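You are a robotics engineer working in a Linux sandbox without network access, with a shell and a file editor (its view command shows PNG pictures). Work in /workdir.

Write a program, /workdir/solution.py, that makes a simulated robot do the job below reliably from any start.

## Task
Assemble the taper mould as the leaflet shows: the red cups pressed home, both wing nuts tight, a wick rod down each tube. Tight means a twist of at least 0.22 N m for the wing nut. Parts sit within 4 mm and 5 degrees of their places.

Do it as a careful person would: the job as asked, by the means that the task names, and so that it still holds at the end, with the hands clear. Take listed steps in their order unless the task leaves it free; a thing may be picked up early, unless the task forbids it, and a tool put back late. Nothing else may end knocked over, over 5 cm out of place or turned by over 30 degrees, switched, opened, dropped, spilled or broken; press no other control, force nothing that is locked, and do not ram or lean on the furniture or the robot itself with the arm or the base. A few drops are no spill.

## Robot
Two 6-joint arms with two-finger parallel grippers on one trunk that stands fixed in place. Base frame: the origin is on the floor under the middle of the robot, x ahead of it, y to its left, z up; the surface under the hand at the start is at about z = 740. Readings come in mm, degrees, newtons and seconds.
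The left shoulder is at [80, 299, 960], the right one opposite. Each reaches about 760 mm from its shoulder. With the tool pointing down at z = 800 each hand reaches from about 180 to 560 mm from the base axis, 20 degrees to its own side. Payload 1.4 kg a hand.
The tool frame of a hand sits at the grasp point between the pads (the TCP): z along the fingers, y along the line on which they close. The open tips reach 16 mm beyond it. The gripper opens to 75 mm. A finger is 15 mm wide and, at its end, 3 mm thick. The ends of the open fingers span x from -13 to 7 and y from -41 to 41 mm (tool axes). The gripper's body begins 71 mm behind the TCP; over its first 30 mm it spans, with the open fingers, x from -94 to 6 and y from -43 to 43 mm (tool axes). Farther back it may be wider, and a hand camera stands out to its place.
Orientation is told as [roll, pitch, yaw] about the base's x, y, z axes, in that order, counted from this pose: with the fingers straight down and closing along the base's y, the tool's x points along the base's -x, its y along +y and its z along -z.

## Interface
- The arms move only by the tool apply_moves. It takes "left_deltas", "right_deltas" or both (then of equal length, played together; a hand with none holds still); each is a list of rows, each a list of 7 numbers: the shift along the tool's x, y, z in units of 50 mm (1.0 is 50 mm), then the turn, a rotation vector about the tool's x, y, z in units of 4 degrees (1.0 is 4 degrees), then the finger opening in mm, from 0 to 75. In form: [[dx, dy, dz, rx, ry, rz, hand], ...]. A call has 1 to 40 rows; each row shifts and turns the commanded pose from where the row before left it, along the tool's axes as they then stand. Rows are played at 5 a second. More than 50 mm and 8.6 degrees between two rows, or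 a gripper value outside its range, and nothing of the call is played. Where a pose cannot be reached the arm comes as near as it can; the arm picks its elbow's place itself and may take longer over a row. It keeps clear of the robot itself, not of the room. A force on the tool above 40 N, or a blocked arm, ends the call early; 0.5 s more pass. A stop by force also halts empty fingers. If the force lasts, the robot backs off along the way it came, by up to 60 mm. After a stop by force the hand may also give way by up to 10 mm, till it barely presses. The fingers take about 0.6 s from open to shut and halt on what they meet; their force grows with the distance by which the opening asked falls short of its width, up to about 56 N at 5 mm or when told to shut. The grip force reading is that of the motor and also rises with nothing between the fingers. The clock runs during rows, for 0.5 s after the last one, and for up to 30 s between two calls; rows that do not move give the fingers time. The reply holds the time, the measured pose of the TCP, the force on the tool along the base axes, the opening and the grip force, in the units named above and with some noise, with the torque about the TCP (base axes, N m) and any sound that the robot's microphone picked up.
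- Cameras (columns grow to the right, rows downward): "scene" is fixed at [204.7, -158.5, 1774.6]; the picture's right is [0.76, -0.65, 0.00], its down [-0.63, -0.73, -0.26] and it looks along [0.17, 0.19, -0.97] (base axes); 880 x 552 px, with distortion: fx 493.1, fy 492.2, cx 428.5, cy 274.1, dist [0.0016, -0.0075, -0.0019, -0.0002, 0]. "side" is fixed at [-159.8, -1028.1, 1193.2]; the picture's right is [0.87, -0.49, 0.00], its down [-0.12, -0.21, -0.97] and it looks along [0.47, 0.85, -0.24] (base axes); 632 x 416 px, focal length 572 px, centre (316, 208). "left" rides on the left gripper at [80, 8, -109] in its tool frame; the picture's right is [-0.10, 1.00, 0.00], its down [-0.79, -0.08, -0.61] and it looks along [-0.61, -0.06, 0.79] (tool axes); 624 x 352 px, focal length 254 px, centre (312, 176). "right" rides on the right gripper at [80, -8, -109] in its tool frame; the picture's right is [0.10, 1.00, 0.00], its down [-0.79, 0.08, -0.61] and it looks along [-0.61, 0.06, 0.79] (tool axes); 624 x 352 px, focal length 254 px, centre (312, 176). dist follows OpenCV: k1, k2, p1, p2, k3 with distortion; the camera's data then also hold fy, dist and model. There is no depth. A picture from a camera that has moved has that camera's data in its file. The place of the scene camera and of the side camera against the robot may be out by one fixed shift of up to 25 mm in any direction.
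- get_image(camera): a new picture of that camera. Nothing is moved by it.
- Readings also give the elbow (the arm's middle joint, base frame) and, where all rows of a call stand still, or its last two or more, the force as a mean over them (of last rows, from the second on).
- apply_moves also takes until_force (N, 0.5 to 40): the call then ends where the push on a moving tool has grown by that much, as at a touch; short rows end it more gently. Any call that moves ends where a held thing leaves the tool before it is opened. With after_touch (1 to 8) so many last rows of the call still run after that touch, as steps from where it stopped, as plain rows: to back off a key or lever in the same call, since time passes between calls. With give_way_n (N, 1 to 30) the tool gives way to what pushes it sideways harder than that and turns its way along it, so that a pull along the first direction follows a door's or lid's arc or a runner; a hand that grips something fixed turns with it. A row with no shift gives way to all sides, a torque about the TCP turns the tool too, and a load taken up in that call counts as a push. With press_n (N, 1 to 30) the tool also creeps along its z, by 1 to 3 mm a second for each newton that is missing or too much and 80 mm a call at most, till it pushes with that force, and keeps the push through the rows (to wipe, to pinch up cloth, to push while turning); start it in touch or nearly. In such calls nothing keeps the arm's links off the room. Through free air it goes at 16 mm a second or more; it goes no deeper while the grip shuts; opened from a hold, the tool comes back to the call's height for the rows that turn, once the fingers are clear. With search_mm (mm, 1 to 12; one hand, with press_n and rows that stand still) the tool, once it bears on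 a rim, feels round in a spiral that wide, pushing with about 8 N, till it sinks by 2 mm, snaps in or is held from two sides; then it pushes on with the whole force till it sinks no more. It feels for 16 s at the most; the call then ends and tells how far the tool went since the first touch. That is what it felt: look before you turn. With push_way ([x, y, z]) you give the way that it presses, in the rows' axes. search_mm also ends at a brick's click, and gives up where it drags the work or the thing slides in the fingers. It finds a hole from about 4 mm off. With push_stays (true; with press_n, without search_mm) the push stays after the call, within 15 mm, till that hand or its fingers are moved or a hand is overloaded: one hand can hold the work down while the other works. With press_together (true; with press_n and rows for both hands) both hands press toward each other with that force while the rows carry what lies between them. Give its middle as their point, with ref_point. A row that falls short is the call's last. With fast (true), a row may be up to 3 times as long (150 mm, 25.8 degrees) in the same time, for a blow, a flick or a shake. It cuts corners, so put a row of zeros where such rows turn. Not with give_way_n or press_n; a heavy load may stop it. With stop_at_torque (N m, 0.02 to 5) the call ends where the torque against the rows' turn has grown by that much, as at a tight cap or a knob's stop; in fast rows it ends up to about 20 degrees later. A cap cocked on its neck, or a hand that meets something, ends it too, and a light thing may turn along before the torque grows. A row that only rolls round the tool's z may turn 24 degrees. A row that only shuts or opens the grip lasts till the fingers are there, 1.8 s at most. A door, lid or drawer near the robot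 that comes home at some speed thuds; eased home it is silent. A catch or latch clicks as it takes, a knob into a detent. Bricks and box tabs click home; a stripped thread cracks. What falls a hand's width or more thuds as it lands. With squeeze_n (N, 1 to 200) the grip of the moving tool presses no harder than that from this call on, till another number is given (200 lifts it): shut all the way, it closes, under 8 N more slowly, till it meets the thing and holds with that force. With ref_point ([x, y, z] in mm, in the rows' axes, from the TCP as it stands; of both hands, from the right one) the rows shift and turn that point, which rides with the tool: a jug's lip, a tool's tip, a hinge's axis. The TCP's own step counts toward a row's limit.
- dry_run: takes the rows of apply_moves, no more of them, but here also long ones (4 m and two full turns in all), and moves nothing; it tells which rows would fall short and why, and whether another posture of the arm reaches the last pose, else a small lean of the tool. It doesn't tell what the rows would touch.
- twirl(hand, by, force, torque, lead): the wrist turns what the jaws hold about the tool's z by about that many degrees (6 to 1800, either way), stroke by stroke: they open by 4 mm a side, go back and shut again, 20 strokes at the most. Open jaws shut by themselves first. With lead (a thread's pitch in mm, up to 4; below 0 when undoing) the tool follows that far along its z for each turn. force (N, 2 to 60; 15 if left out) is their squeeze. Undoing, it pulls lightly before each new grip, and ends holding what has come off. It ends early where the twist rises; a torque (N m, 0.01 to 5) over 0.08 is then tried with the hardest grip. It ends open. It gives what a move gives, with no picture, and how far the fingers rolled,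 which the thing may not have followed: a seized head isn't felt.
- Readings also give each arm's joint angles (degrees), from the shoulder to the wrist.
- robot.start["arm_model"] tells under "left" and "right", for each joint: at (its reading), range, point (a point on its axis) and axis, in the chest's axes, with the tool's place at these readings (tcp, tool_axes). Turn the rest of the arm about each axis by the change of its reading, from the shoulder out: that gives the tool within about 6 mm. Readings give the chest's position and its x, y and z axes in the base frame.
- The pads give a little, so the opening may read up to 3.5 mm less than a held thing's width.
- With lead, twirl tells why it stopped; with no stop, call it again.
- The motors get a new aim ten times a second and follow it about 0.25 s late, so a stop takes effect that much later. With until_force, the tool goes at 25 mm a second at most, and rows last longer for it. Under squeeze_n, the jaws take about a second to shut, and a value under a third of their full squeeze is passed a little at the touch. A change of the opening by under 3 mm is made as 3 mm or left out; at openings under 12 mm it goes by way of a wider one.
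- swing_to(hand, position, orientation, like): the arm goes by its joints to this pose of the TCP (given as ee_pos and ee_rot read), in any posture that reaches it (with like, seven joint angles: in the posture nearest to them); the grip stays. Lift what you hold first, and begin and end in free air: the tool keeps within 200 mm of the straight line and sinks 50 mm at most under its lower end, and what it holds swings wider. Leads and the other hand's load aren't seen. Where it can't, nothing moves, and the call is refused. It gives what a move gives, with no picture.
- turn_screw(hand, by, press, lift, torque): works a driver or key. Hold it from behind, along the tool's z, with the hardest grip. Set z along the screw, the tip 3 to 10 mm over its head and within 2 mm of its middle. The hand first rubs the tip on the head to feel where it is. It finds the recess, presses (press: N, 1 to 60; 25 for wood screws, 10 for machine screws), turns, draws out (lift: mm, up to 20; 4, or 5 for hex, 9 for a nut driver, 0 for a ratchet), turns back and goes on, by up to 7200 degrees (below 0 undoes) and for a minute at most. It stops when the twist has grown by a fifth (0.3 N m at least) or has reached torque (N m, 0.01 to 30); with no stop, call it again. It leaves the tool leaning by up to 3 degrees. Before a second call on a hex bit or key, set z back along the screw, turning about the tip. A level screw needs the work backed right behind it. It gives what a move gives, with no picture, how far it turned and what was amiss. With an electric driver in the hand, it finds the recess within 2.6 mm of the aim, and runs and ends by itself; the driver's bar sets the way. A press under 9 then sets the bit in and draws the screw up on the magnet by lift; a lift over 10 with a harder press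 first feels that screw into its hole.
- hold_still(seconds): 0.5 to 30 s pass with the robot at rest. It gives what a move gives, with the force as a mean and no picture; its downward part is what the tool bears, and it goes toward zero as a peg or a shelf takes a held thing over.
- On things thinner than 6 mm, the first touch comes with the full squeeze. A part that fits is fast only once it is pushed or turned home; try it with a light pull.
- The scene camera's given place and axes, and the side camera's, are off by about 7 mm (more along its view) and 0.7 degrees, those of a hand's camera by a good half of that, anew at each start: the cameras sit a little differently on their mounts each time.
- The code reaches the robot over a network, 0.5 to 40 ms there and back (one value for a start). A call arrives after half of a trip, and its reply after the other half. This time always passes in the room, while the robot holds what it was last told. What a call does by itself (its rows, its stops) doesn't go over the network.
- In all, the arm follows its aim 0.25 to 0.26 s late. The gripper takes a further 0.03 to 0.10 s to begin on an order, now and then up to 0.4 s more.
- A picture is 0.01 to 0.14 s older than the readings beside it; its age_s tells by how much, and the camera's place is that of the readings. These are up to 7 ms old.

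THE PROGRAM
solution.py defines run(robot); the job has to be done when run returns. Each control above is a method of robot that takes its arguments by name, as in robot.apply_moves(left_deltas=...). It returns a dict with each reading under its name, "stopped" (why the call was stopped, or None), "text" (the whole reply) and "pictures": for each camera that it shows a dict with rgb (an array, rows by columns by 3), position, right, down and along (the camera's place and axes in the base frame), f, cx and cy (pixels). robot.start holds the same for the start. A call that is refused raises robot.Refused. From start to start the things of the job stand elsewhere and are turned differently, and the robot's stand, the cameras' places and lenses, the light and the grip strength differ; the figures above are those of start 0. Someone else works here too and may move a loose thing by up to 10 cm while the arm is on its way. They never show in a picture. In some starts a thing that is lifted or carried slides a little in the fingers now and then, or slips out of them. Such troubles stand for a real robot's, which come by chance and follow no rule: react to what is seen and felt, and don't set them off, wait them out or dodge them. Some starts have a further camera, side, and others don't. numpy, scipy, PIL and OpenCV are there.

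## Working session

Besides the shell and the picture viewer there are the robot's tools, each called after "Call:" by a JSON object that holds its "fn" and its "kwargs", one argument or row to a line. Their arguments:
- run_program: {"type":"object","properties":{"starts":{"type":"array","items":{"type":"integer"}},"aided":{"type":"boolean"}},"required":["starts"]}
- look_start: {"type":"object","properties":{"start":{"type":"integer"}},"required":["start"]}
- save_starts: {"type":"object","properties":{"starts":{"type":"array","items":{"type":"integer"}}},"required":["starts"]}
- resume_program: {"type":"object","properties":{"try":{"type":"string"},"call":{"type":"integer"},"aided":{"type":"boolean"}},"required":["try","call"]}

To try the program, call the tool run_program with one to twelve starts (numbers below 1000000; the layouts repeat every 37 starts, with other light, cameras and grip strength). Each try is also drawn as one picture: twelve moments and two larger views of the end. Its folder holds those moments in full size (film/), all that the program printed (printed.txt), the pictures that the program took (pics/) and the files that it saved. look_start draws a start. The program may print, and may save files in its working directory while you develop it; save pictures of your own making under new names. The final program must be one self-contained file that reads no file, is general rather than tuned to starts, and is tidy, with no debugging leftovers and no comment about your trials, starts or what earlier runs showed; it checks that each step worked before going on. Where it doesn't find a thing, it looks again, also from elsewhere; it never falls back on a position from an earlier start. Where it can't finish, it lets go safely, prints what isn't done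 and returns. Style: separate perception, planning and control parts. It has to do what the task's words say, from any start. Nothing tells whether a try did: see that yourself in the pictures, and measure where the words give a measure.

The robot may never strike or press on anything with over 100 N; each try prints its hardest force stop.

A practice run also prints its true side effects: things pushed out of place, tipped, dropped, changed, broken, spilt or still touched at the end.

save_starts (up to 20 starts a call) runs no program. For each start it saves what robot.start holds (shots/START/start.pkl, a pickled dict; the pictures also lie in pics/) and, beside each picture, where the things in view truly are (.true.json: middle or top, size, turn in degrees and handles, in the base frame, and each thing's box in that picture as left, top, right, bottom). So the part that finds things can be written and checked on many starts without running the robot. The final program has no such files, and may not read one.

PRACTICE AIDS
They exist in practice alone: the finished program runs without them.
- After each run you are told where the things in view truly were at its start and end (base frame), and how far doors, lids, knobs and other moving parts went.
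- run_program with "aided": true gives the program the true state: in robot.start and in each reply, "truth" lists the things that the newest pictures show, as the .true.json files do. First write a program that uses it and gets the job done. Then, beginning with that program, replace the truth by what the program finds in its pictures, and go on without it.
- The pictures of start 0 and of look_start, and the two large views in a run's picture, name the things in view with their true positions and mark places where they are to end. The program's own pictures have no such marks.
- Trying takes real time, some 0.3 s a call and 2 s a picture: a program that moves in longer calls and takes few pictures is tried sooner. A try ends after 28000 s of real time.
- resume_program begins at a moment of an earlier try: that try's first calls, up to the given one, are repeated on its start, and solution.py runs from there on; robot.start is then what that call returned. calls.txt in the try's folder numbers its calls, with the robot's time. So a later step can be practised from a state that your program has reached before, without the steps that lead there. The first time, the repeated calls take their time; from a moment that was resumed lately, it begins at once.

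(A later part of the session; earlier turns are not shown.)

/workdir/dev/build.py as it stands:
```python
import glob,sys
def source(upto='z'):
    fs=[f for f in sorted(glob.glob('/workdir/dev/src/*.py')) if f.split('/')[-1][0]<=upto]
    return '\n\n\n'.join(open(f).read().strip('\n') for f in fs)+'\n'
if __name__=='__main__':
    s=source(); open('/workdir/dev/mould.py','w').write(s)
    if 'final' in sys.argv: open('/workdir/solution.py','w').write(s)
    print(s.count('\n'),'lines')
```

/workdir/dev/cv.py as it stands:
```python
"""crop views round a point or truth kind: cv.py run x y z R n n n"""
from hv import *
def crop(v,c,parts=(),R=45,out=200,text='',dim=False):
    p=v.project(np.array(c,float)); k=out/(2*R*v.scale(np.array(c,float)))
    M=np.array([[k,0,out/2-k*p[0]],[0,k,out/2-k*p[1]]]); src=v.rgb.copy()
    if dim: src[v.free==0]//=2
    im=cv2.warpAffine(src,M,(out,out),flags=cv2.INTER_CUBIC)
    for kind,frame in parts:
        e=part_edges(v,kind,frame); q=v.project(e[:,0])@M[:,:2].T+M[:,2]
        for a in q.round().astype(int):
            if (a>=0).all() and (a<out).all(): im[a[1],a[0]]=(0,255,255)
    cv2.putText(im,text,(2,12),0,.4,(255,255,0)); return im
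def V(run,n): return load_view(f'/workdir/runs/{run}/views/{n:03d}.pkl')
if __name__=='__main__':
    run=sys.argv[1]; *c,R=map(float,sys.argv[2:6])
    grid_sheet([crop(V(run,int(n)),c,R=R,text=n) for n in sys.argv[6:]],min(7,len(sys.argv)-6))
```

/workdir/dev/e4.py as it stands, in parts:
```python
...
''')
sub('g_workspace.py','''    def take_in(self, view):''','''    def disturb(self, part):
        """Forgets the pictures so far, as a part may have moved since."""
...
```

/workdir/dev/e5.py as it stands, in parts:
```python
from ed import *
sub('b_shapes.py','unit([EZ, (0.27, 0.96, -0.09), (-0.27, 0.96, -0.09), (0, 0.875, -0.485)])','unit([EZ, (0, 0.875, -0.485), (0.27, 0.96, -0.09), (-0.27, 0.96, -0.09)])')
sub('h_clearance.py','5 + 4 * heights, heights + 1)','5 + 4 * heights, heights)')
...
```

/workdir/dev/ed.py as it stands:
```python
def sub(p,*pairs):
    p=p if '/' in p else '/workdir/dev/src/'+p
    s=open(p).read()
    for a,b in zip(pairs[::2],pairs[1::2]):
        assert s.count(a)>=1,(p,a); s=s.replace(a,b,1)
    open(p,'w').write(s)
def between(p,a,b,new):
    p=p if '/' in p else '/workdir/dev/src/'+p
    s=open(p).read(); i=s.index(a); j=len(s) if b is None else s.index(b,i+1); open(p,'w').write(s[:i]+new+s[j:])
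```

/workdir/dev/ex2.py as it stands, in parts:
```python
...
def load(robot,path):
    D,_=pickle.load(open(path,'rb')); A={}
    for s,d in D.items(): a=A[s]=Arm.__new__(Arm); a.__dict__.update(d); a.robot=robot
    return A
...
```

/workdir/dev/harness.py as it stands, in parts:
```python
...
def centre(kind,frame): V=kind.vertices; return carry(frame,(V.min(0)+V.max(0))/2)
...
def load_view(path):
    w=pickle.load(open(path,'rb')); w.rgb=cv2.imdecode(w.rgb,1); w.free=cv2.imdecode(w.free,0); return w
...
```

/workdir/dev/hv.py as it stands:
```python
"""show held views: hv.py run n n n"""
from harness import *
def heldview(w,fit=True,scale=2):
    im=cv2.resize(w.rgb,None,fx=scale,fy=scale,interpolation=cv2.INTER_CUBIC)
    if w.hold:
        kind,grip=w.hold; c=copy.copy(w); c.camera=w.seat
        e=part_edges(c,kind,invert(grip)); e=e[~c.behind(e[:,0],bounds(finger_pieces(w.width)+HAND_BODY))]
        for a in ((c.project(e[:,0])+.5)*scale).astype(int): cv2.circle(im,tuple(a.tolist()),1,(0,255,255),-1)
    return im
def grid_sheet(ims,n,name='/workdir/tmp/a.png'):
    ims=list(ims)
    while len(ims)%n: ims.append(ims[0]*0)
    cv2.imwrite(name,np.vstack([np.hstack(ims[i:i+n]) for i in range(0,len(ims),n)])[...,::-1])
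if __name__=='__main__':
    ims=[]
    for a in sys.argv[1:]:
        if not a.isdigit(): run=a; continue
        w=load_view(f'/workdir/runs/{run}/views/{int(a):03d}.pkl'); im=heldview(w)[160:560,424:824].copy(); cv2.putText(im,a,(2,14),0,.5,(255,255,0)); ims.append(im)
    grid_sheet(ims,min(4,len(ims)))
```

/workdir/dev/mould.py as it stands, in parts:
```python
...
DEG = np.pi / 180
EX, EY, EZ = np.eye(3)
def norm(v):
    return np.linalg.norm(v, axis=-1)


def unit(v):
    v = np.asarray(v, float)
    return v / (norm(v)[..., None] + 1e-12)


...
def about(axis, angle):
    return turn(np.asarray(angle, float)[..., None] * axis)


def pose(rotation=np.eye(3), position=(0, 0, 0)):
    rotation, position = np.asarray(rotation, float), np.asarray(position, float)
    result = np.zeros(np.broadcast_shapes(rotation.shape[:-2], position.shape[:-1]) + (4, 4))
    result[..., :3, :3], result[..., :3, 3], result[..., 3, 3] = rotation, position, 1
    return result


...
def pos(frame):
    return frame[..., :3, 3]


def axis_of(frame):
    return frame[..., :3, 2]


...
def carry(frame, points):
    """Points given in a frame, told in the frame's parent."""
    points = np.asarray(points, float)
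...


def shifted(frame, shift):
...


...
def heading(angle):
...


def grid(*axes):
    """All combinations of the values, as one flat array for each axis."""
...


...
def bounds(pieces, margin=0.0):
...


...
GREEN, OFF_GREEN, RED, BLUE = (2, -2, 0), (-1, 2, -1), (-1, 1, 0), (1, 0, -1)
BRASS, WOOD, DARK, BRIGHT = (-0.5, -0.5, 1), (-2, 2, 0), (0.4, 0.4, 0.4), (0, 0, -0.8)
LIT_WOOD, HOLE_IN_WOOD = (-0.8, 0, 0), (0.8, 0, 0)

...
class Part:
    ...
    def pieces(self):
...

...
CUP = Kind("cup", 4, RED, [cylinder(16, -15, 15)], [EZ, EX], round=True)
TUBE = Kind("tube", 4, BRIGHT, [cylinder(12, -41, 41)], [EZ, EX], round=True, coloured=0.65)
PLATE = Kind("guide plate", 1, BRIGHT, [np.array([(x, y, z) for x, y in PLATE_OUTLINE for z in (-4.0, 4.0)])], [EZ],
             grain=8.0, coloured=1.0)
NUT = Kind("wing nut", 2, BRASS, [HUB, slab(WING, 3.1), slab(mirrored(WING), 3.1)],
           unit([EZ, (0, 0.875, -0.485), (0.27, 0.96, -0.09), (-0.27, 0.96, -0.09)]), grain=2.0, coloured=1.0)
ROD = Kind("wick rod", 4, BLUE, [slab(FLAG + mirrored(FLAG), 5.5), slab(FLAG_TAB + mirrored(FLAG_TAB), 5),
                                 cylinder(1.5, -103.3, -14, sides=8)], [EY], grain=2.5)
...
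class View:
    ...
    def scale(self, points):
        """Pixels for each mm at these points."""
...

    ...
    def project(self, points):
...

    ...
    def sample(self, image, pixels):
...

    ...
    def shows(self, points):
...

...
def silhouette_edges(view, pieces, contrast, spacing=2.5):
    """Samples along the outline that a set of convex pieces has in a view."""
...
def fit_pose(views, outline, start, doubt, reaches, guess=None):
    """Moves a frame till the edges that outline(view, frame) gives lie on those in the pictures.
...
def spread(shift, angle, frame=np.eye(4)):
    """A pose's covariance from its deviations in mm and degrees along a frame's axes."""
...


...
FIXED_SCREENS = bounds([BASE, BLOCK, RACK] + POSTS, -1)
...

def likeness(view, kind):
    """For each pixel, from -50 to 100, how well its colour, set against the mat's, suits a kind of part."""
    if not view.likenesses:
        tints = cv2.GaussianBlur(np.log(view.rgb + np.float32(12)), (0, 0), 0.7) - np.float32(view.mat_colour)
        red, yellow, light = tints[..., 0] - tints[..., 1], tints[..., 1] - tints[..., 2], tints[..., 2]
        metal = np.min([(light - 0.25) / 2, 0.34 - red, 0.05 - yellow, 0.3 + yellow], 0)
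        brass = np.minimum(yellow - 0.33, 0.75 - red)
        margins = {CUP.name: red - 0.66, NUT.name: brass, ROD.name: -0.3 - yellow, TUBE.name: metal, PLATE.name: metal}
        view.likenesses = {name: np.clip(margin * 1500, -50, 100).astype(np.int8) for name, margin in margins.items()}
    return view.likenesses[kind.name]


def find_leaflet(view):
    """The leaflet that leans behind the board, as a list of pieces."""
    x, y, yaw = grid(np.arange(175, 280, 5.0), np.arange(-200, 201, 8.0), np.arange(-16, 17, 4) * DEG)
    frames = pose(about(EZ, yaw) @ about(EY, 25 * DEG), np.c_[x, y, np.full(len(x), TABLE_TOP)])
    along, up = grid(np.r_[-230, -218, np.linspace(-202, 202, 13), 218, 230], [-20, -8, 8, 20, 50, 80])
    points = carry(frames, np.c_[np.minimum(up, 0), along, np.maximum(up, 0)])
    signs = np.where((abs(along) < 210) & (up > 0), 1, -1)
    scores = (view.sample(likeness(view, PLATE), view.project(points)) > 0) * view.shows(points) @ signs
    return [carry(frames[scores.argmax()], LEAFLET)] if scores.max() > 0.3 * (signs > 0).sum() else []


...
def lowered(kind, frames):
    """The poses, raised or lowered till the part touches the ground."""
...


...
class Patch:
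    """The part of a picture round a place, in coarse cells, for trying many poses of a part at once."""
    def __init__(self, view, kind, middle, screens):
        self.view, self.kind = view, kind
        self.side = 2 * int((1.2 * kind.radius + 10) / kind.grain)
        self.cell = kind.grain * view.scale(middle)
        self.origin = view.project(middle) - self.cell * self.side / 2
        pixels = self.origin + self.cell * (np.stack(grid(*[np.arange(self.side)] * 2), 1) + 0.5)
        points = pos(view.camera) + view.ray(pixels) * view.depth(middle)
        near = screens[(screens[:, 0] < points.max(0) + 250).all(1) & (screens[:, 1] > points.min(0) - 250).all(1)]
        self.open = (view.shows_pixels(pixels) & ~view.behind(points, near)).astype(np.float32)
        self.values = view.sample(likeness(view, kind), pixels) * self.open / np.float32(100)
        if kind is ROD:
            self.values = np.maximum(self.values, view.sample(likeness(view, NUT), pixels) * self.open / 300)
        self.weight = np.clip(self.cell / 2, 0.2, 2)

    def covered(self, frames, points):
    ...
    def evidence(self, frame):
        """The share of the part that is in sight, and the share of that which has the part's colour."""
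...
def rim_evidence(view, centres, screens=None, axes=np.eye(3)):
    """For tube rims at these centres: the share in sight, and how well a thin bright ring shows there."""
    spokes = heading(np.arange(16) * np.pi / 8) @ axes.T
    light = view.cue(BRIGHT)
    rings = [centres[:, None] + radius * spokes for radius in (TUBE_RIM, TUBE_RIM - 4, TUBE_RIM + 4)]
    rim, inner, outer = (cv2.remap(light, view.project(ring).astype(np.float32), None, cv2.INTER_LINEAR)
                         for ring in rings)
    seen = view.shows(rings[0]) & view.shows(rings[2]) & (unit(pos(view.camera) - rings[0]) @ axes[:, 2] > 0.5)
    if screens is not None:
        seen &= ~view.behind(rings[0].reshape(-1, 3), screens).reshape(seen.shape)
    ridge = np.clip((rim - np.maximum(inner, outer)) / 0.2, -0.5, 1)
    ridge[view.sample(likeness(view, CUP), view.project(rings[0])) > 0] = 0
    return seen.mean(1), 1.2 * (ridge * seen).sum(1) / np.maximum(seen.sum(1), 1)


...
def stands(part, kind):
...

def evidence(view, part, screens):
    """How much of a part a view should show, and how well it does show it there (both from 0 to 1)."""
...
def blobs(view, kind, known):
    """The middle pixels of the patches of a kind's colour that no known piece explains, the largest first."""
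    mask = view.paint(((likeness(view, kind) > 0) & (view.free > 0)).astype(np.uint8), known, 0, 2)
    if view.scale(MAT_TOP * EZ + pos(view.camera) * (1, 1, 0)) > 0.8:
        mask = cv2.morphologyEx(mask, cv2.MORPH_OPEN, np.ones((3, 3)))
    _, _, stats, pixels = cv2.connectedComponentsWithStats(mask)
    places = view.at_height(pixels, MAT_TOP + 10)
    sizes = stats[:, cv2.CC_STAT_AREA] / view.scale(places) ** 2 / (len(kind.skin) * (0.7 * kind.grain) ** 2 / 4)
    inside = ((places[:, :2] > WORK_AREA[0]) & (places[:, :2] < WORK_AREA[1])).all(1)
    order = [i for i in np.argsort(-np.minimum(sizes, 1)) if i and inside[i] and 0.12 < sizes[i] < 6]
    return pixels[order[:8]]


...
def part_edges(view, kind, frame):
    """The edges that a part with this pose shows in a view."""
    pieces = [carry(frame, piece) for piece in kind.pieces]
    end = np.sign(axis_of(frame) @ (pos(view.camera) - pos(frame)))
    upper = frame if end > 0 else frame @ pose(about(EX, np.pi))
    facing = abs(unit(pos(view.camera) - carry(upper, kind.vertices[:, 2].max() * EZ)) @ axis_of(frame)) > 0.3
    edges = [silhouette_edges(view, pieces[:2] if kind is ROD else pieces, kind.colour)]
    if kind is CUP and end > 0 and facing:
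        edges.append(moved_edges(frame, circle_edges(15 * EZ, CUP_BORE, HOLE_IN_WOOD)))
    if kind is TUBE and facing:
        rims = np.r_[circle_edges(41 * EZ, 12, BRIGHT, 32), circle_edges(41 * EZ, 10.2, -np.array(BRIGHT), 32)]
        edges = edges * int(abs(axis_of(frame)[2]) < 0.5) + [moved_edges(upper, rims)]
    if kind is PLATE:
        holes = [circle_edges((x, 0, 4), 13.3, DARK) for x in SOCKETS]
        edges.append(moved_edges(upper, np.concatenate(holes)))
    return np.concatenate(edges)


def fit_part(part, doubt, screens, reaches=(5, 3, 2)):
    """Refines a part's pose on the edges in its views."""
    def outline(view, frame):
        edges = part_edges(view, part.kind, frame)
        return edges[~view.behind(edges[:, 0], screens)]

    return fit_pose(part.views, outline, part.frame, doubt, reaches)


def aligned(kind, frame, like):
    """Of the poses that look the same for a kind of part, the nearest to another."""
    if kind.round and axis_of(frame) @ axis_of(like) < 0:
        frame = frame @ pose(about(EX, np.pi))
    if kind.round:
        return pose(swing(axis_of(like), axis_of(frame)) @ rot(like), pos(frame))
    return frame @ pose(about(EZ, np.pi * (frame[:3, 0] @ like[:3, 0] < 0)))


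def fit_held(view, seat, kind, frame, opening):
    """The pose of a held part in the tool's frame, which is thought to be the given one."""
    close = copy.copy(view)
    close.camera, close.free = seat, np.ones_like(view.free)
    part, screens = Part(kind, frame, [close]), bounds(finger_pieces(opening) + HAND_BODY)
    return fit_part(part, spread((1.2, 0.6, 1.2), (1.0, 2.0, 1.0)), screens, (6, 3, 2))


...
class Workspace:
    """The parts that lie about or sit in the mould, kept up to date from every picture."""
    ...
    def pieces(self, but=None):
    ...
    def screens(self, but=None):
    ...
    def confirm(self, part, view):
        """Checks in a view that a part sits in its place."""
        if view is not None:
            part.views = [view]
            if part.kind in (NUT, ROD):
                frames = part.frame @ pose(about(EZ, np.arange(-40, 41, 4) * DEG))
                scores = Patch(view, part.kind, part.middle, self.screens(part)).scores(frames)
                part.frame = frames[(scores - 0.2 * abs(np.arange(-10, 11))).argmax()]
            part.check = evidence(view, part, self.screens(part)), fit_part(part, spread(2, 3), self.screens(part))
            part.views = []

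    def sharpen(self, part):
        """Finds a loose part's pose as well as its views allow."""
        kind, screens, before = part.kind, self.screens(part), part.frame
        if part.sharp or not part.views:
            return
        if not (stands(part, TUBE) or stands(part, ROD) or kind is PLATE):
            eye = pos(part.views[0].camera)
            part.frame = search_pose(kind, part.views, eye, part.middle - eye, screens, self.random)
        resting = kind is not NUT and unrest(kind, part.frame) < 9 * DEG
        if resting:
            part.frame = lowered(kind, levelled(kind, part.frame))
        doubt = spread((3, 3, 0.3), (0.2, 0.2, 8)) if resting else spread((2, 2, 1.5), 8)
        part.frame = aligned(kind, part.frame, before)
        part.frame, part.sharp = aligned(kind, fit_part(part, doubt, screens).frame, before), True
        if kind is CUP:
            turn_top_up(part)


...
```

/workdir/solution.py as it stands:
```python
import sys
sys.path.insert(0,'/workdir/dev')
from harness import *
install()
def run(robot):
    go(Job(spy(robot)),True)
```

```bash
cd /workdir/dev; cat > t34.py <<'EOF'
"""colour evidence and edge share for true parts and phantoms"""
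from cv import *
import glob
out=[]
for d in sorted(glob.glob('/workdir/runs/022_*')):
    prev=[]; old=[]
    for f in sorted(glob.glob(d+'/views/*.pkl')):
        v=load_view(f); v.likenesses={}
        if v.hold is None and v.mat_colour is not None:
            cand=[(k,fr) for k,fr,pl in prev if pl is None]
            cand+=[(k,fr) for k,fr in old if all(norm(pos(fr)-pos(b))>30 for _,b,_ in prev)][-6:]
            for k,fr in cand:
                if k is PLATE: continue
                p=Part(k,fr,[v]); c=centre(k,fr)
                if v.scale(c)<0.7 or not v.shows(c): continue
                scr=np.r_[FIXED_SCREENS,bounds([carry(g,q) for kk,g,_ in prev if g is not fr for q in kk.pieces],-1)]
                sh,q=evidence(v,p,scr)
                if sh<0.6: continue
                e=min([norm(t[1]-c) for t in v.truth if t[0] is k]+[99])
                ft=fit_part(p,spread((2,2,.5),(1,1,4)),scr)
                out.append((k.name,p.tilt>25*DEG,e,q,ft.share,ft.sought,d[-3:],int(f[-7:-4]),v.scale(c),c))
        for k,fr,pl in prev:
            if pl is None and all(norm(pos(fr)-pos(b))>10 for _,b,_ in v.parts): old.append((k,fr))
        prev=v.parts
pickle.dump(out,open('/workdir/tmp/t34.pkl','wb'))
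for name in ('cup','tube','wing nut','wick rod'):
  for lying in (False,True):
    for lab,sel in (('true',lambda e:e<5),('none',lambda e:e>30)):
        R=[r for r in out if r[0]==name and r[1]==lying and sel(r[2])]
        if R:
            P=[0,2,10,50] if lab=='true' else [50,90,98,100]
            print(name,'lying' if lying else 'up',lab,len(R),'colour',(np.percentile([r[3] for r in R],P)*100).round(),'edge',(np.percentile([r[4] for r in R],P)*100).round(),'max',(np.percentile([max(r[3:5]) for r in R],P)*100).round())
EOF
time python3 t34.py
```

```text
cup up true 186 colour [72. 80. 84. 90.] edge [56. 66. 72. 84.] max [77. 81. 86. 92.]
cup up none 106 colour [0. 0. 0. 0.] edge [0. 3. 4. 6.] max [0. 3. 4. 6.]
cup lying true 27 colour [83. 84. 86. 97.] edge [20. 21. 37. 92.] max [83. 84. 86. 97.]
cup lying none 4 colour [0. 0. 0. 0.] edge [0. 0. 0. 0.] max [0. 0. 0. 0.]
tube up true 186 colour [ 13.  24.  91. 120.] edge [42. 55. 71. 95.] max [ 53.  59.  91. 120.]
tube up none 21 colour [-1.  8. 17. 19.] edge [ 0. 12. 21. 22.] max [ 0. 19. 21. 22.]
tube lying true 57 colour [14. 16. 31. 63.] edge [23. 33. 47. 63.] max [23. 37. 49. 68.]
tube lying none 46 colour [ 0.  8. 32. 39.] edge [ 5. 19. 36. 41.] max [ 5. 19. 39. 41.]
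wing nut up true 15 colour [48. 49. 56. 76.] edge [ 9. 13. 45. 94.] max [48. 49. 61. 94.]
wing nut up none 33 colour [0. 0. 0. 1.] edge [0. 0. 2. 2.] max [0. 0. 2. 2.]
wing nut lying true 250 colour [34. 59. 72. 86.] edge [18. 49. 63. 91.] max [37. 62. 75. 92.]
wing nut lying none 43 colour [ 0.  0.  2. 10.] edge [ 0.  5. 11. 18.] max [ 0.  5. 11. 18.]
wick rod up true 228 colour [57. 68. 78. 90.] edge [ 35.  76.  93. 100.] max [ 71.  85.  93. 100.]
wick rod up none 16 colour [0. 0. 0. 0.] edge [ 3. 11. 19. 22.] max [ 3. 11. 19. 22.]
wick rod lying none 35 colour [ 0.  3. 45. 56.] edge [ 0.  9. 23. 36.] max [ 0. 11. 45. 56.]
real	0m40.207s
user	0m40.073s
sys	0m0.296s
```

```bash
cd /workdir/dev; cat > t35.py <<'EOF'
"""tints on true lying tubes and round them"""
from cv import *
import glob
data=[]
for d in sorted(glob.glob('/workdir/runs/022_*')):
    fs=sorted(glob.glob(d+'/views/*.pkl'))
    for f in fs:
        w=pickle.load(open(f,'rb'))
        T=[t for t in w.truth if t[0] is TUBE and t[3]>80 and t[1][2]<770]
        if not T or w.hold: continue
        v=load_view(f)
        for t in T:
            if v.scale(t[1])>0.6 and v.shows(t[1]):
                data.append((d[-3:],int(f[-7:-4]),v,t))
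pickle.dump(data,open('/workdir/tmp/lying.pkl','wb'))
tiles=[]
for r,n,v,t in data[::max(1,len(data)//14)][:14]:
    fr=pose(about(EZ,t[2]*DEG)@about(EX,np.pi/2),t[1])
    tiles.append(crop(v,t[1],[(TUBE,fr)],R=65,out=220,text=f'{r}:{n}',dim=True))
grid_sheet(tiles,7); print(len(data))
rows=[]
for r,n,v,t in data:
    a=heading(t[2]*DEG+np.pi/2); s=unit(np.cross(a,pos(v.camera)-t[1]))
    rs=np.arange(-18,18.1,1.0); P=t[1]+np.linspace(-25,25,9)[:,None,None]*a+rs[:,None]*s
    if v.shows(P).mean()<.95 or v.scale(t[1])<1: continue
    L=np.log(v.sample(v.rgb,v.project(P))+12.)-v.mat_colour
    L=np.median(L,0); rows.append((L+L[::-1])[18:]/2)
rows=np.array(rows); np.set_printoptions(precision=2)
for name,x in (('lightB',rows[...,2]-rows[:,-1:,2]),('red',rows[...,0]-rows[...,1]),('yellow',rows[...,1]-rows[...,2])):
    print(name); print((np.percentile(x,[5,50,95],axis=0)*100).round().astype(int))
EOF
python3 t35.py
```

```text
65
lightB
[[ 55  55  54  52  50  47  44  38  34  21   9  -4 -12 -39 -34 -24 -10  -5   0]
 [103 101  97  89  76  71  67  62  55  46  34  21   4 -12  -9  -8  -5  -3   0]
 [131 126 117 110 108  91  87  82  77  71  62  53  27   2  -3  -1   0   0   0]]
red
[[18 18 19 19 19 19 20 20 21 22 20 18 13  3 -2 -2 -3 -2 -1]
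 [21 22 22 22 22 24 25 26 27 30 34 37 41 42 42 41 42 42 42]
 [24 23 24 25 26 27 28 29 31 33 37 40 44 47 46 46 45 46 46]]
yellow
[[-16 -16 -16 -15 -14 -12 -12 -11  -8  -8  -6  -5  -3  -2  -1  -2  -1   0   0]
 [-12 -13 -12 -12 -10  -9  -8  -7  -5  -3  -1   3   7   7   6   6   7   6   8]
 [ -8  -8  -7  -6  -7  -5  -4  -3  -1   3   6   9  14  18  16  17  17  18  18]]
```

View /workdir/tmp/a.png

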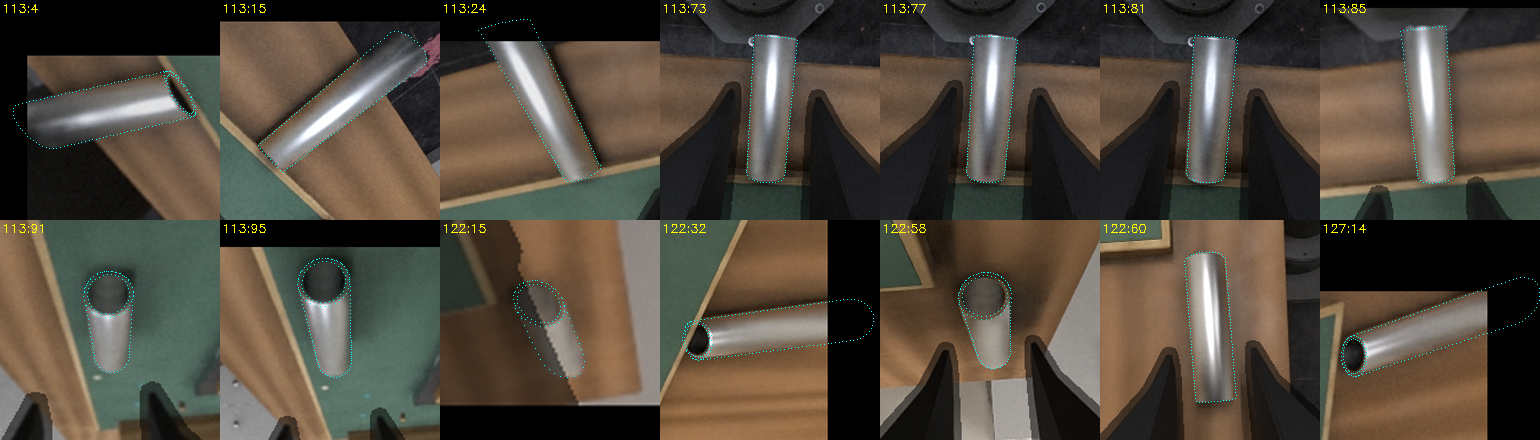

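```bash
cd /workdir/dev; python3 - <<'EOF'
from ed import *
sub('f_parts',"""        self.values = view.sample(likeness(view, kind), pixels) * self.open / np.float32(100)
        if kind is ROD:
            self.values = np.maximum(self.values, view.sample(likeness(view, NUT), pixels) * self.open / 300)
""","""        values = view.sample(likeness(view, kind), pixels) / np.float32(100)
        if kind is ROD:
            values = np.maximum(values, view.sample(likeness(view, NUT), pixels) / np.float32(300))
        if kind is TUBE:
            light = np.log(view.sample(view.rgb, pixels)[:, 2] + np.float32(12)).reshape(self.side, -1)
            ridge = cv2.morphologyEx(light, cv2.MORPH_TOPHAT, cv2.getStructuringElement(cv2.MORPH_ELLIPSE, (13, 13)))
            values = np.clip(np.minimum(values + 0.5, 7 * (ridge.ravel() - 0.27) + 0.5) * 1.5 - 0.5, -0.5, 1)
        self.values = values * self.open
""")
EOF
python3 build.py; cat ed.py; cat > t36.py <<'EOF'
"""lying tubes: evidence at the true pose, and the pose found from one view"""
from cv import *
data=pickle.load(open('/workdir/tmp/lying.pkl','rb')); rnd=np.random.default_rng(0); Q=[]; E=[]
for r,n,v,t in data:
    if v.mat_colour is None: continue
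    fr=pose(about(EZ,t[2]*DEG)@about(EX,np.pi/2),t[1]); p=Part(TUBE,fr,[v]); a=axis_of(fr)
    sh,q=evidence(v,p,FIXED_SCREENS)
    if sh<.6: continue
    e=fit_part(p,spread((2,2,.5),(1,1,4)),FIXED_SCREENS).share
    W=Workspace(np.eye(4),rnd); p=Part(TUBE,shifted(fr,rnd.normal(size=3)*(6,6,0)),[v]); W.parts=[p]; W.sharpen(p)
    d=p.middle-t[1]; Q.append((q,e)); E.append((d@a,d@np.cross(a,EZ),np.arcsin(norm(np.cross(a,axis_of(p.frame))))/DEG))
    if max(q,e)<.55 or norm(d)>3: print(r,n,f'sh {sh:.2f} q {q:.2f} e {e:.2f} scale {v.scale(t[1]):.1f} endon {abs(unit(pos(v.camera)-t[1])@a):.2f}',np.array(E[-1]))
print(len(Q),(np.percentile(Q,[0,10,50],axis=0)*100).round().T,np.percentile(np.abs(E),[50,90,100],axis=0).T)
EOF
python3 t36.py
```

```text
2397 lines
def sub(p,*pairs):
    p=p if '/' in p else '/workdir/dev/src/'+p
    s=open(p).read()
    for a,b in zip(pairs[::2],pairs[1::2]):
        assert s.count(a)>=1,(p,a); s=s.replace(a,b,1)
    open(p,'w').write(s)
def between(p,a,b,new):
    p=p if '/' in p else '/workdir/dev/src/'+p
    s=open(p).read(); i=s.index(a); j=len(s) if b is None else s.index(b,i+1); open(p,'w').write(s[:i]+new+s[j:])
113 4 sh 0.99 q 0.46 e 0.49 scale 1.2 endon 0.49 [-8.5 -3.5  7.2]
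113 11 sh 0.78 q 0.57 e 0.74 scale 0.7 endon 0.38 [10.7 10.9  2.7]
113 24 sh 0.86 q 0.62 e 0.82 scale 1.6 endon 0.12 [0.3 3.6 3.6]
113 77 sh 1.00 q 0.35 e 0.84 scale 1.5 endon 0.21 [-0.9  4.7 13.3]
113 84 sh 0.81 q 0.19 e 0.79 scale 1.5 endon 0.15 [27.  11.4 15.4]
113 86 sh 1.00 q 0.44 e 0.76 scale 1.7 endon 0.24 [-31.2  -1.1   0.6]
113 89 sh 0.69 q 0.69 e 0.63 scale 1.4 endon 0.84 [-17.9   0.9   1. ]
113 90 sh 1.00 q 0.24 e 0.60 scale 1.6 endon 0.93 [-36.6   4.    2.1]
113 91 sh 1.00 q 0.50 e 0.41 scale 1.1 endon 0.91 [25.2  3.   3.1]
113 92 sh 1.00 q 0.52 e 0.54 scale 1.5 endon 0.85 [12.6  0.1  0.2]
113 93 sh 1.00 q 0.25 e 0.52 scale 1.6 endon 0.94 [19.2  2.4  3. ]
113 94 sh 1.00 q 0.46 e 0.72 scale 1.4 endon 0.52 [-6.2 -0.4  0.3]
113 95 sh 1.00 q 0.52 e 0.53 scale 1.4 endon 0.86 [12.7  0.2  0.3]
113 96 sh 1.00 q 0.41 e 0.38 scale 1.4 endon 0.95 [4.5 1.5 3. ]
113 97 sh 0.93 q 0.60 e 0.66 scale 1.4 endon 0.52 [-5.7 -0.   0.3]
122 2 sh 1.00 q 0.61 e 0.66 scale 0.8 endon 0.55 [-9.9  2.9  5. ]
122 15 sh 0.66 q 0.57 e 0.51 scale 0.6 endon 0.95 [-6.7 -1.1  1.4]
122 31 sh 1.00 q 0.52 e 0.66 scale 1.1 endon 0.59 [9.5 7.9 2.2]
122 32 sh 1.00 q 0.52 e 0.65 scale 1.3 endon 0.66 [-13.4   0.6   0.6]
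122 57 sh 1.00 q 0.40 e 0.64 scale 1.4 endon 0.67 [ 2.  11.1  0.7]
122 57 sh 1.00 q 0.50 e 0.78 scale 1.4 endon 0.81 [-4.4 -2.3  8.4]
122 58 sh 1.00 q 0.37 e 0.43 scale 1.5 endon 0.74 [-13.1   2.6  59.9]
122 58 sh 1.00 q 0.14 e 0.67 scale 1.5 endon 0.92 [-4.2 -0.8  0.3]
122 60 sh 1.00 q 0.68 e 0.97 scale 1.5 endon 0.21 [ 2.1 -5.   9.5]
127 2 sh 0.74 q 0.69 e 0.47 scale 0.7 endon 0.56 [-10.5   1.5   0.4]
127 14 sh 0.77 q 0.66 e 0.66 scale 1.3 endon 0.60 [12.4  6.9  2.4]
127 27 sh 1.00 q 0.68 e 0.58 scale 0.9 endon 0.79 [-10.2   0.2   0.6]
127 28 sh 1.00 q 0.73 e 0.41 scale 1.0 endon 0.84 [-17.9   0.6   0.1]
127 77 sh 0.82 q 0.56 e 0.62 scale 1.4 endon 0.79 [-14.6  -0.4   1.9]
127 78 sh 0.71 q 0.87 e 0.65 scale 1.4 endon 0.78 [23.3  4.   8. ]
127 79 sh 1.00 q 0.55 e 0.59 scale 1.6 endon 0.88 [-19.5  -5.   56.5]
127 80 sh 1.00 q 0.41 e 0.60 scale 1.3 endon 0.79 [10.9  6.5 12.7]
127 85 sh 1.00 q 0.73 e 0.41 scale 1.1 endon 0.11 [-0.3  3.   1.1]
65 [[14. 35. 60.]
 [37. 48. 66.]] [[ 2.  18.7 36.6]
 [ 1.1  5.  11.4]
 [ 1.   8.2 59.9]]Traceback (most recent call last):
  File "<stdin>", line 2, in <module>
  File "/workdir/dev/ed.py", line 3, in sub
    s=open(p).read()
      ~~~~^^^
FileNotFoundError: [Errno 2] No such file or directory: '/workdir/dev/src/f_parts'
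```

```bash
cd /workdir/dev; sed -i "s#'/workdir/dev/src/'+p\$#'/workdir/dev/src/'+p.replace('.py','')+'.py'#" ed.py; python3 - <<'EOF'
from ed import *
sub('f_parts',"""        self.values = view.sample(likeness(view, kind), pixels) * self.open / np.float32(100)
        if kind is ROD:
            self.values = np.maximum(self.values, view.sample(likeness(view, NUT), pixels) * self.open / 300)
""","""        values = view.sample(likeness(view, kind), pixels) / np.float32(100)
        if kind is ROD:
            values = np.maximum(values, view.sample(likeness(view, NUT), pixels) / np.float32(300))
        if kind is TUBE:
            light = np.log(view.sample(view.rgb, pixels)[:, 2] + np.float32(12)).reshape(self.side, -1)
            ridge = cv2.morphologyEx(light, cv2.MORPH_TOPHAT, cv2.getStructuringElement(cv2.MORPH_ELLIPSE, (13, 13)))
            values = np.clip(np.minimum(values + 0.5, 7 * (ridge.ravel() - 0.27) + 0.5) * 1.5 - 0.5, -0.5, 1)
        self.values = values * self.open
""")
EOF
python3 build.py; python3 t36.py | tail -4; cat > t37.py <<'EOF'
from cv import *
data=pickle.load(open('/workdir/tmp/lying.pkl','rb')); tiles=[]; t2=[]
want=[('113',x) for x in (77,84,86,90,93)]+[('122',58),('127',79)]
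for r,n,v,t in data:
    if (r,n) not in want: continue
    want.remove((r,n))
    fr=pose(about(EZ,t[2]*DEG)@about(EX,np.pi/2),t[1]); P=Patch(v,TUBE,t[1],FIXED_SCREENS)
    im=np.repeat(((P.values.reshape(P.side,-1).T+.5)/1.5*255)[...,None],3,2); im[...,0]=np.where(P.covered(fr[None],TUBE.skin)[0].reshape(P.side,-1).T>0,255,im[...,0])
    tiles.append(cv2.resize(im.astype(np.uint8),(220,220),interpolation=cv2.INTER_NEAREST)); t2.append(crop(v,t[1],R=P.side*1.5,out=220,text=f'{r}:{n}',dim=True))
grid_sheet(t2+tiles,len(tiles))
EOF
python3 t37.py
```

```text
2402 lines
65 [[15. 40. 64.]
 [37. 48. 66.]] [[ 2.  18.  38.3]
 [ 0.7  4.9 16.4]
 [ 1.1  5.9 56.5]]
```

View /workdir/tmp/a.png

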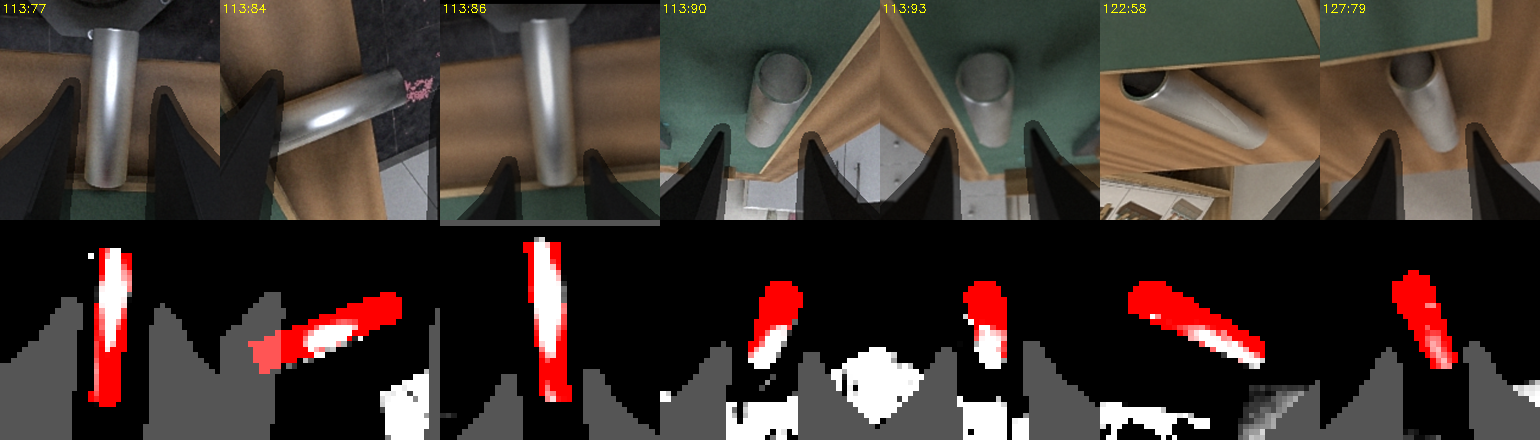

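```bash
cd /workdir/dev; python3 - <<'EOF'
from ed import *
between('f_parts',"        values = view.sample(likeness(view, kind), pixels) / np.float32(100)","        self.weight","""        values = view.sample(likeness(view, kind), pixels) / np.float32(100)
        if kind is ROD:
            values = np.maximum(values, view.sample(likeness(view, NUT), pixels) / np.float32(300))
        if kind is TUBE:
            light = np.log(view.sample(view.rgb, pixels)[:, 2] + np.float32(12)).reshape(self.side, -1)
            ridge = cv2.morphologyEx(light, cv2.MORPH_TOPHAT, cv2.getStructuringElement(cv2.MORPH_ELLIPSE, (13, 13)))
            values = np.clip(np.minimum(values + (values + 0.5) * 2, 8 * (ridge.ravel() - 0.2)), -0.5, 1)
        self.values = values * self.open
""")
sub('f_parts',"""        margins = {CUP.name: red - 0.66, NUT.name: brass, ROD.name: -0.3 - yellow, TUBE.name: metal, PLATE.name: metal}
        view.likenesses = {name: np.clip(margin * 1500, -50, 100).astype(np.int8) for name, margin in margins.items()}
    return view.likenesses[kind.name]""","""        margins = {RED: red - 0.66, BRASS: brass, BLUE: -0.3 - yellow, BRIGHT: metal,
                   MIRROR: np.min([0.42 - red, 0.11 - yellow, 0.3 + yellow], 0)}
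        view.likenesses = {key: np.clip(margin * 1500, -50, 100).astype(np.int8) for key, margin in margins.items()}
    return view.likenesses[colour]""",
"def likeness(view, kind):","def likeness(view, colour):",
"how well its colour, set against the mat's, suits a kind of part.","how well it, set against the mat, has the colour of a kind of part.",
"likeness(view, PLATE)","likeness(view, BRIGHT)",
"values = view.sample(likeness(view, kind), pixels)","values = view.sample(likeness(view, MIRROR if kind is TUBE else kind.colour), pixels)",
"likeness(view, NUT)","likeness(view, BRASS)","likeness(view, CUP)","likeness(view, RED)","likeness(view, CUP)","likeness(view, RED)",
"(likeness(view, kind) > 0)","(likeness(view, kind.colour) > 0)",
"np.minimum(values + (values + 0.5) * 2, 8 *","np.minimum(values, 8 *")
sub('b_shapes',"LIT_WOOD, HOLE_IN_WOOD = (-0.8, 0, 0), (0.8, 0, 0)","LIT_WOOD, HOLE_IN_WOOD, MIRROR = (-0.8, 0, 0), (0.8, 0, 0), (0, 0, -1.2)")
sub('f_parts',"""    return fit_pose(part.views, outline, part.frame, doubt, reaches)
""","""    fits = [fit_pose(part.views, outline, start, doubt, reaches) for start in starts]
    return max(fits, key=lambda fit: 3 * fit.found - fit.sought)
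""",'''def fit_part(part, doubt, screens, reaches=(5, 3, 2)):
    """Refines a part's pose on the edges in its views."""''','''def fit_part(part, starts, doubt, screens, reaches=(5, 3, 2)):
    """The best fit of a part to the edges in its views, of those that begin at these poses."""''',
"return fit_part(part, spread((1.2","return fit_part(part, [frame], spread((1.2",
"""    edges = [silhouette_edges(view, pieces[:2] if kind is ROD else pieces, kind.colour)]
""","""    edges = [silhouette_edges(view, pieces[:2] if kind is ROD else pieces, MIRROR if kind is TUBE else kind.colour)]
""")
sub('g_workspace',"fit_part(part, spread(2, 3), self.screens(part))","fit_part(part, [part.frame], spread(2, 3), self.screens(part))",
"""        part.frame = aligned(kind, part.frame, before)
        part.frame, part.sharp = aligned(kind, fit_part(part, doubt, screens).frame, before), True
""","""        starts = [aligned(kind, part.frame, before)]
        if kind is TUBE and not stands(part, TUBE):
            starts = [frame @ pose(position=slip * EZ) for frame in (starts[0], before) for slip in range(-28, 29, 7)]
            starts = [fit_part(part, starts, doubt, screens, (7, 4, 2)).frame]
        part.frame, part.sharp = aligned(kind, fit_part(part, starts, doubt, screens).frame, before), True
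""")
EOF
grep -n "likeness(" src/*.py | grep -v f_parts; python3 build.py; sed -i 's/fit_part(p,/fit_part(p,[p.frame],/' t34.py t36.py; sed -i 's/rnd.normal(size=3)\*(6,6,0)),\[v\])/rnd.normal(size=3)*(6,6,0))@pose(about(EY,rnd.normal()*.15)),[v]); v.likenesses={}/; s/    if v.mat_colour is None: continue/    v.likenesses={}\n    if v.mat_colour is None: continue/' t36.py; time python3 t36.py
```

```text
2407 lines
113 11 sh 0.78 q 0.72 e 0.74 scale 0.7 endon 0.38 [15.6 -1.   0.1]
113 15 sh 1.00 q 0.81 e 0.84 scale 1.6 endon 0.15 [5.5 0.  0.8]
113 91 sh 1.00 q 0.53 e 0.45 scale 1.1 endon 0.91 [1.2 2.  2.8]
113 96 sh 1.00 q 0.12 e 0.40 scale 1.4 endon 0.95 [5.  9.4 0.1]
122 15 sh 0.66 q 0.92 e 0.56 scale 0.6 endon 0.95 [-5.8 -1.5  1.4]
122 31 sh 1.00 q 0.85 e 0.67 scale 1.1 endon 0.59 [-12.7   0.6   0.7]
122 57 sh 1.00 q 0.78 e 0.64 scale 1.4 endon 0.67 [23.1  0.7  0.5]
122 60 sh 1.00 q 0.62 e 0.97 scale 1.5 endon 0.21 [0.9 6.5 0.4]
122 60 sh 1.00 q 0.66 e 0.51 scale 1.5 endon 0.15 [0.4 9.8 0.1]
127 78 sh 1.00 q 0.91 e 0.65 scale 1.4 endon 0.78 [46.1  4.2  0.1]
127 79 sh 1.00 q 0.83 e 0.60 scale 1.6 endon 0.88 [15.5  1.5  2.6]
127 80 sh 1.00 q 0.89 e 0.61 scale 1.3 endon 0.79 [13.6  2.   1.3]
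127 81 sh 1.00 q 0.75 e 0.55 scale 1.2 endon 0.22 [ 7.8 -4.7  0.9]
127 85 sh 1.00 q 0.82 e 0.40 scale 1.1 endon 0.11 [-0.3  3.   1.1]
65 [[12. 38. 77.]
 [40. 48. 67.]] [[ 0.6  7.  46.1]
 [ 0.5  2.9  9.8]
 [ 0.5  1.4  2.8]]
real	0m9.343s
user	0m9.220s
sys	0m0.320s
```

```bash
cd /workdir/dev; cat > t37.py <<'EOF'
from cv import *
data=pickle.load(open('/workdir/tmp/lying.pkl','rb')); tiles=[]; t2=[]; rnd=np.random.default_rng(0)
for r,n,v,t in data:
    v.likenesses={}
    if v.mat_colour is None: continue
    fr=pose(about(EZ,t[2]*DEG)@about(EX,np.pi/2),t[1])
    if evidence(v,Part(TUBE,fr),FIXED_SCREENS)[0]<.6: continue
    W=Workspace(np.eye(4),rnd); p=Part(TUBE,shifted(fr,rnd.normal(size=3)*(6,6,0))@pose(about(EY,rnd.normal()*.15)),[v]); W.parts=[p]; W.sharpen(p)
    if norm(p.middle-t[1])>6 and len(tiles)<7:
        print(r,n,p.middle-t[1],t[1],v.fit.found if hasattr(v,'fit') else '',[(f.found,f.sought) for f in (fit_part(p,[x],spread(1,1),FIXED_SCREENS) for x in (p.frame,fr))])
        tiles.append(crop(v,t[1],[(TUBE,p.frame)],R=65,out=220,text=f'{r}:{n}',dim=True)); t2.append(crop(v,t[1],[(TUBE,fr)],R=65,out=220,text='true',dim=True))
grid_sheet(tiles+t2,len(tiles))
EOF
python3 t37.py
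```

```text
113 11 [15.6  0.7 -0. ] [-191.  114.  752.] 377 [(24, 35), (33, 43)]
113 96 [-9.4 -5.   0. ] [-119.   14.  765.] 106 [(31, 138), (55, 139)]
122 31 [-1.7 12.6 -0.1] [-71. 423. 752.] 251 [(85, 176), (122, 173)]
122 57 [  1.4 -23.   -0.1] [-71. 423. 752.] 17 [(65, 130), (118, 184)]
122 60 [-6.4 -1.4 10.9] [-71. 423. 752.] 25 [(55, 120), (119, 120)]
122 60 [-9.7 -0.7 -0. ] [-171.  430.  752.] 25 [(48, 101), (64, 120)]
127 78 [ -2.6 -46.3  13. ] [-118.  429.  752.] 15 [(27, 68), (116, 142)]
```

View /workdir/tmp/a.png

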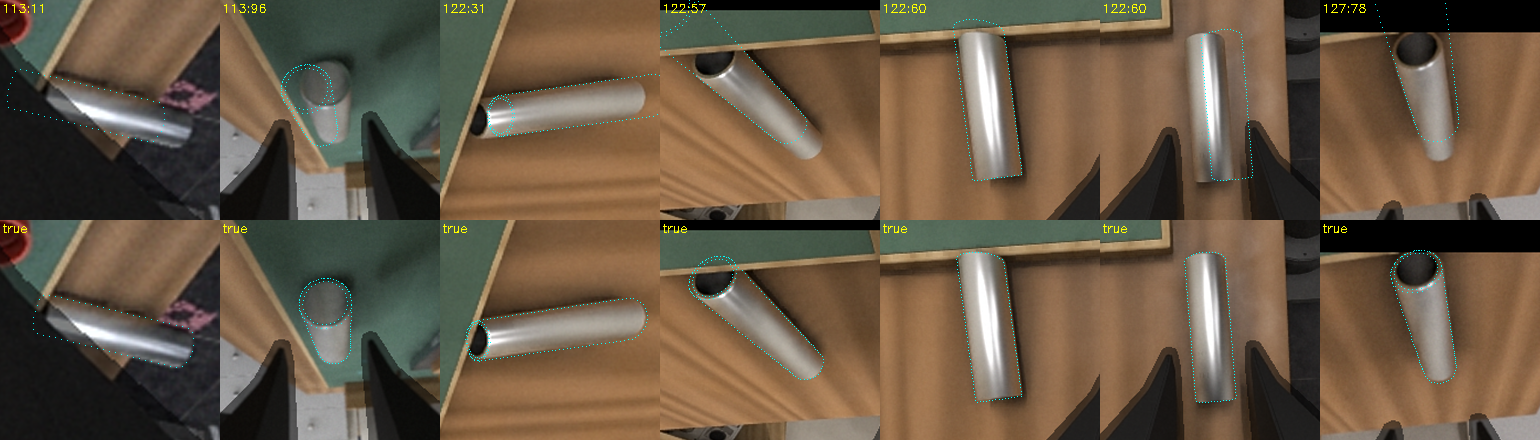

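```bash
cd /workdir/dev; python3 - <<'EOF'
from ed import *
between('g_workspace',"        if kind is TUBE and not stands(part, TUBE):","        part.frame, part.sharp","""        if kind is TUBE and not stands(part, TUBE):
            starts = [fit_lying_tube(part, starts + [before], screens)]
""")
sub('f_parts','''def aligned(kind, frame, like):''','''def fit_lying_tube(part, frames, screens):
    """Shifts a lying tube from these poses, along itself and across, to where its edges suit best.

    Its colour tells little, as it mirrors what lies round it.
    """
    def best(frames, across, along):
        sides = unit(np.cross(axis_of(frames), EZ))
        starts = shifted(frames, along[:, None, None] * axis_of(frames) + across[:, None, None] * sides)
        starts = lowered(TUBE, starts.reshape(-1, 4, 4))
        return fit_part(part, starts, spread((5, 5, 0.3), (0.2, 0.2, 10)), screens, (9, 4, 2)).frame[None]

    frames = best(np.array(frames), *grid([-7, 0, 7], [-18, 0, 18]))
    frames = best(frames, *grid([0], np.arange(-30, 31, 6)))
    return best(frames, *grid([-4, 0, 4], [-4, 0, 4]))[0]


def aligned(kind, frame, like):''')
EOF
python3 build.py; time python3 t36.py
```

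```text
2422 lines
113 11 sh 0.78 q 0.72 e 0.74 scale 0.7 endon 0.38 [10.6 11.2  2.5]
113 91 sh 1.00 q 0.53 e 0.45 scale 1.1 endon 0.91 [ 0.8 -0.1  0.4]
113 96 sh 1.00 q 0.12 e 0.40 scale 1.4 endon 0.95 [ 3.8 -0.2  0.6]
122 15 sh 0.66 q 0.92 e 0.56 scale 0.6 endon 0.95 [-7.  -1.5  1.6]
122 58 sh 1.00 q 0.83 e 0.67 scale 1.5 endon 0.92 [-2.9 -0.8  0.7]
127 79 sh 1.00 q 0.83 e 0.60 scale 1.6 endon 0.88 [-7.  -0.7  2.6]
127 85 sh 1.00 q 0.82 e 0.40 scale 1.1 endon 0.11 [-0.3  3.   1. ]
65 [[12. 38. 77.]
 [40. 48. 67.]] [[ 0.5  2.3 10.6]
 [ 0.4  1.5 11.2]
 [ 0.6  1.5  3.1]]
real	0m16.507s
user	0m16.293s
sys	0m0.322s
```

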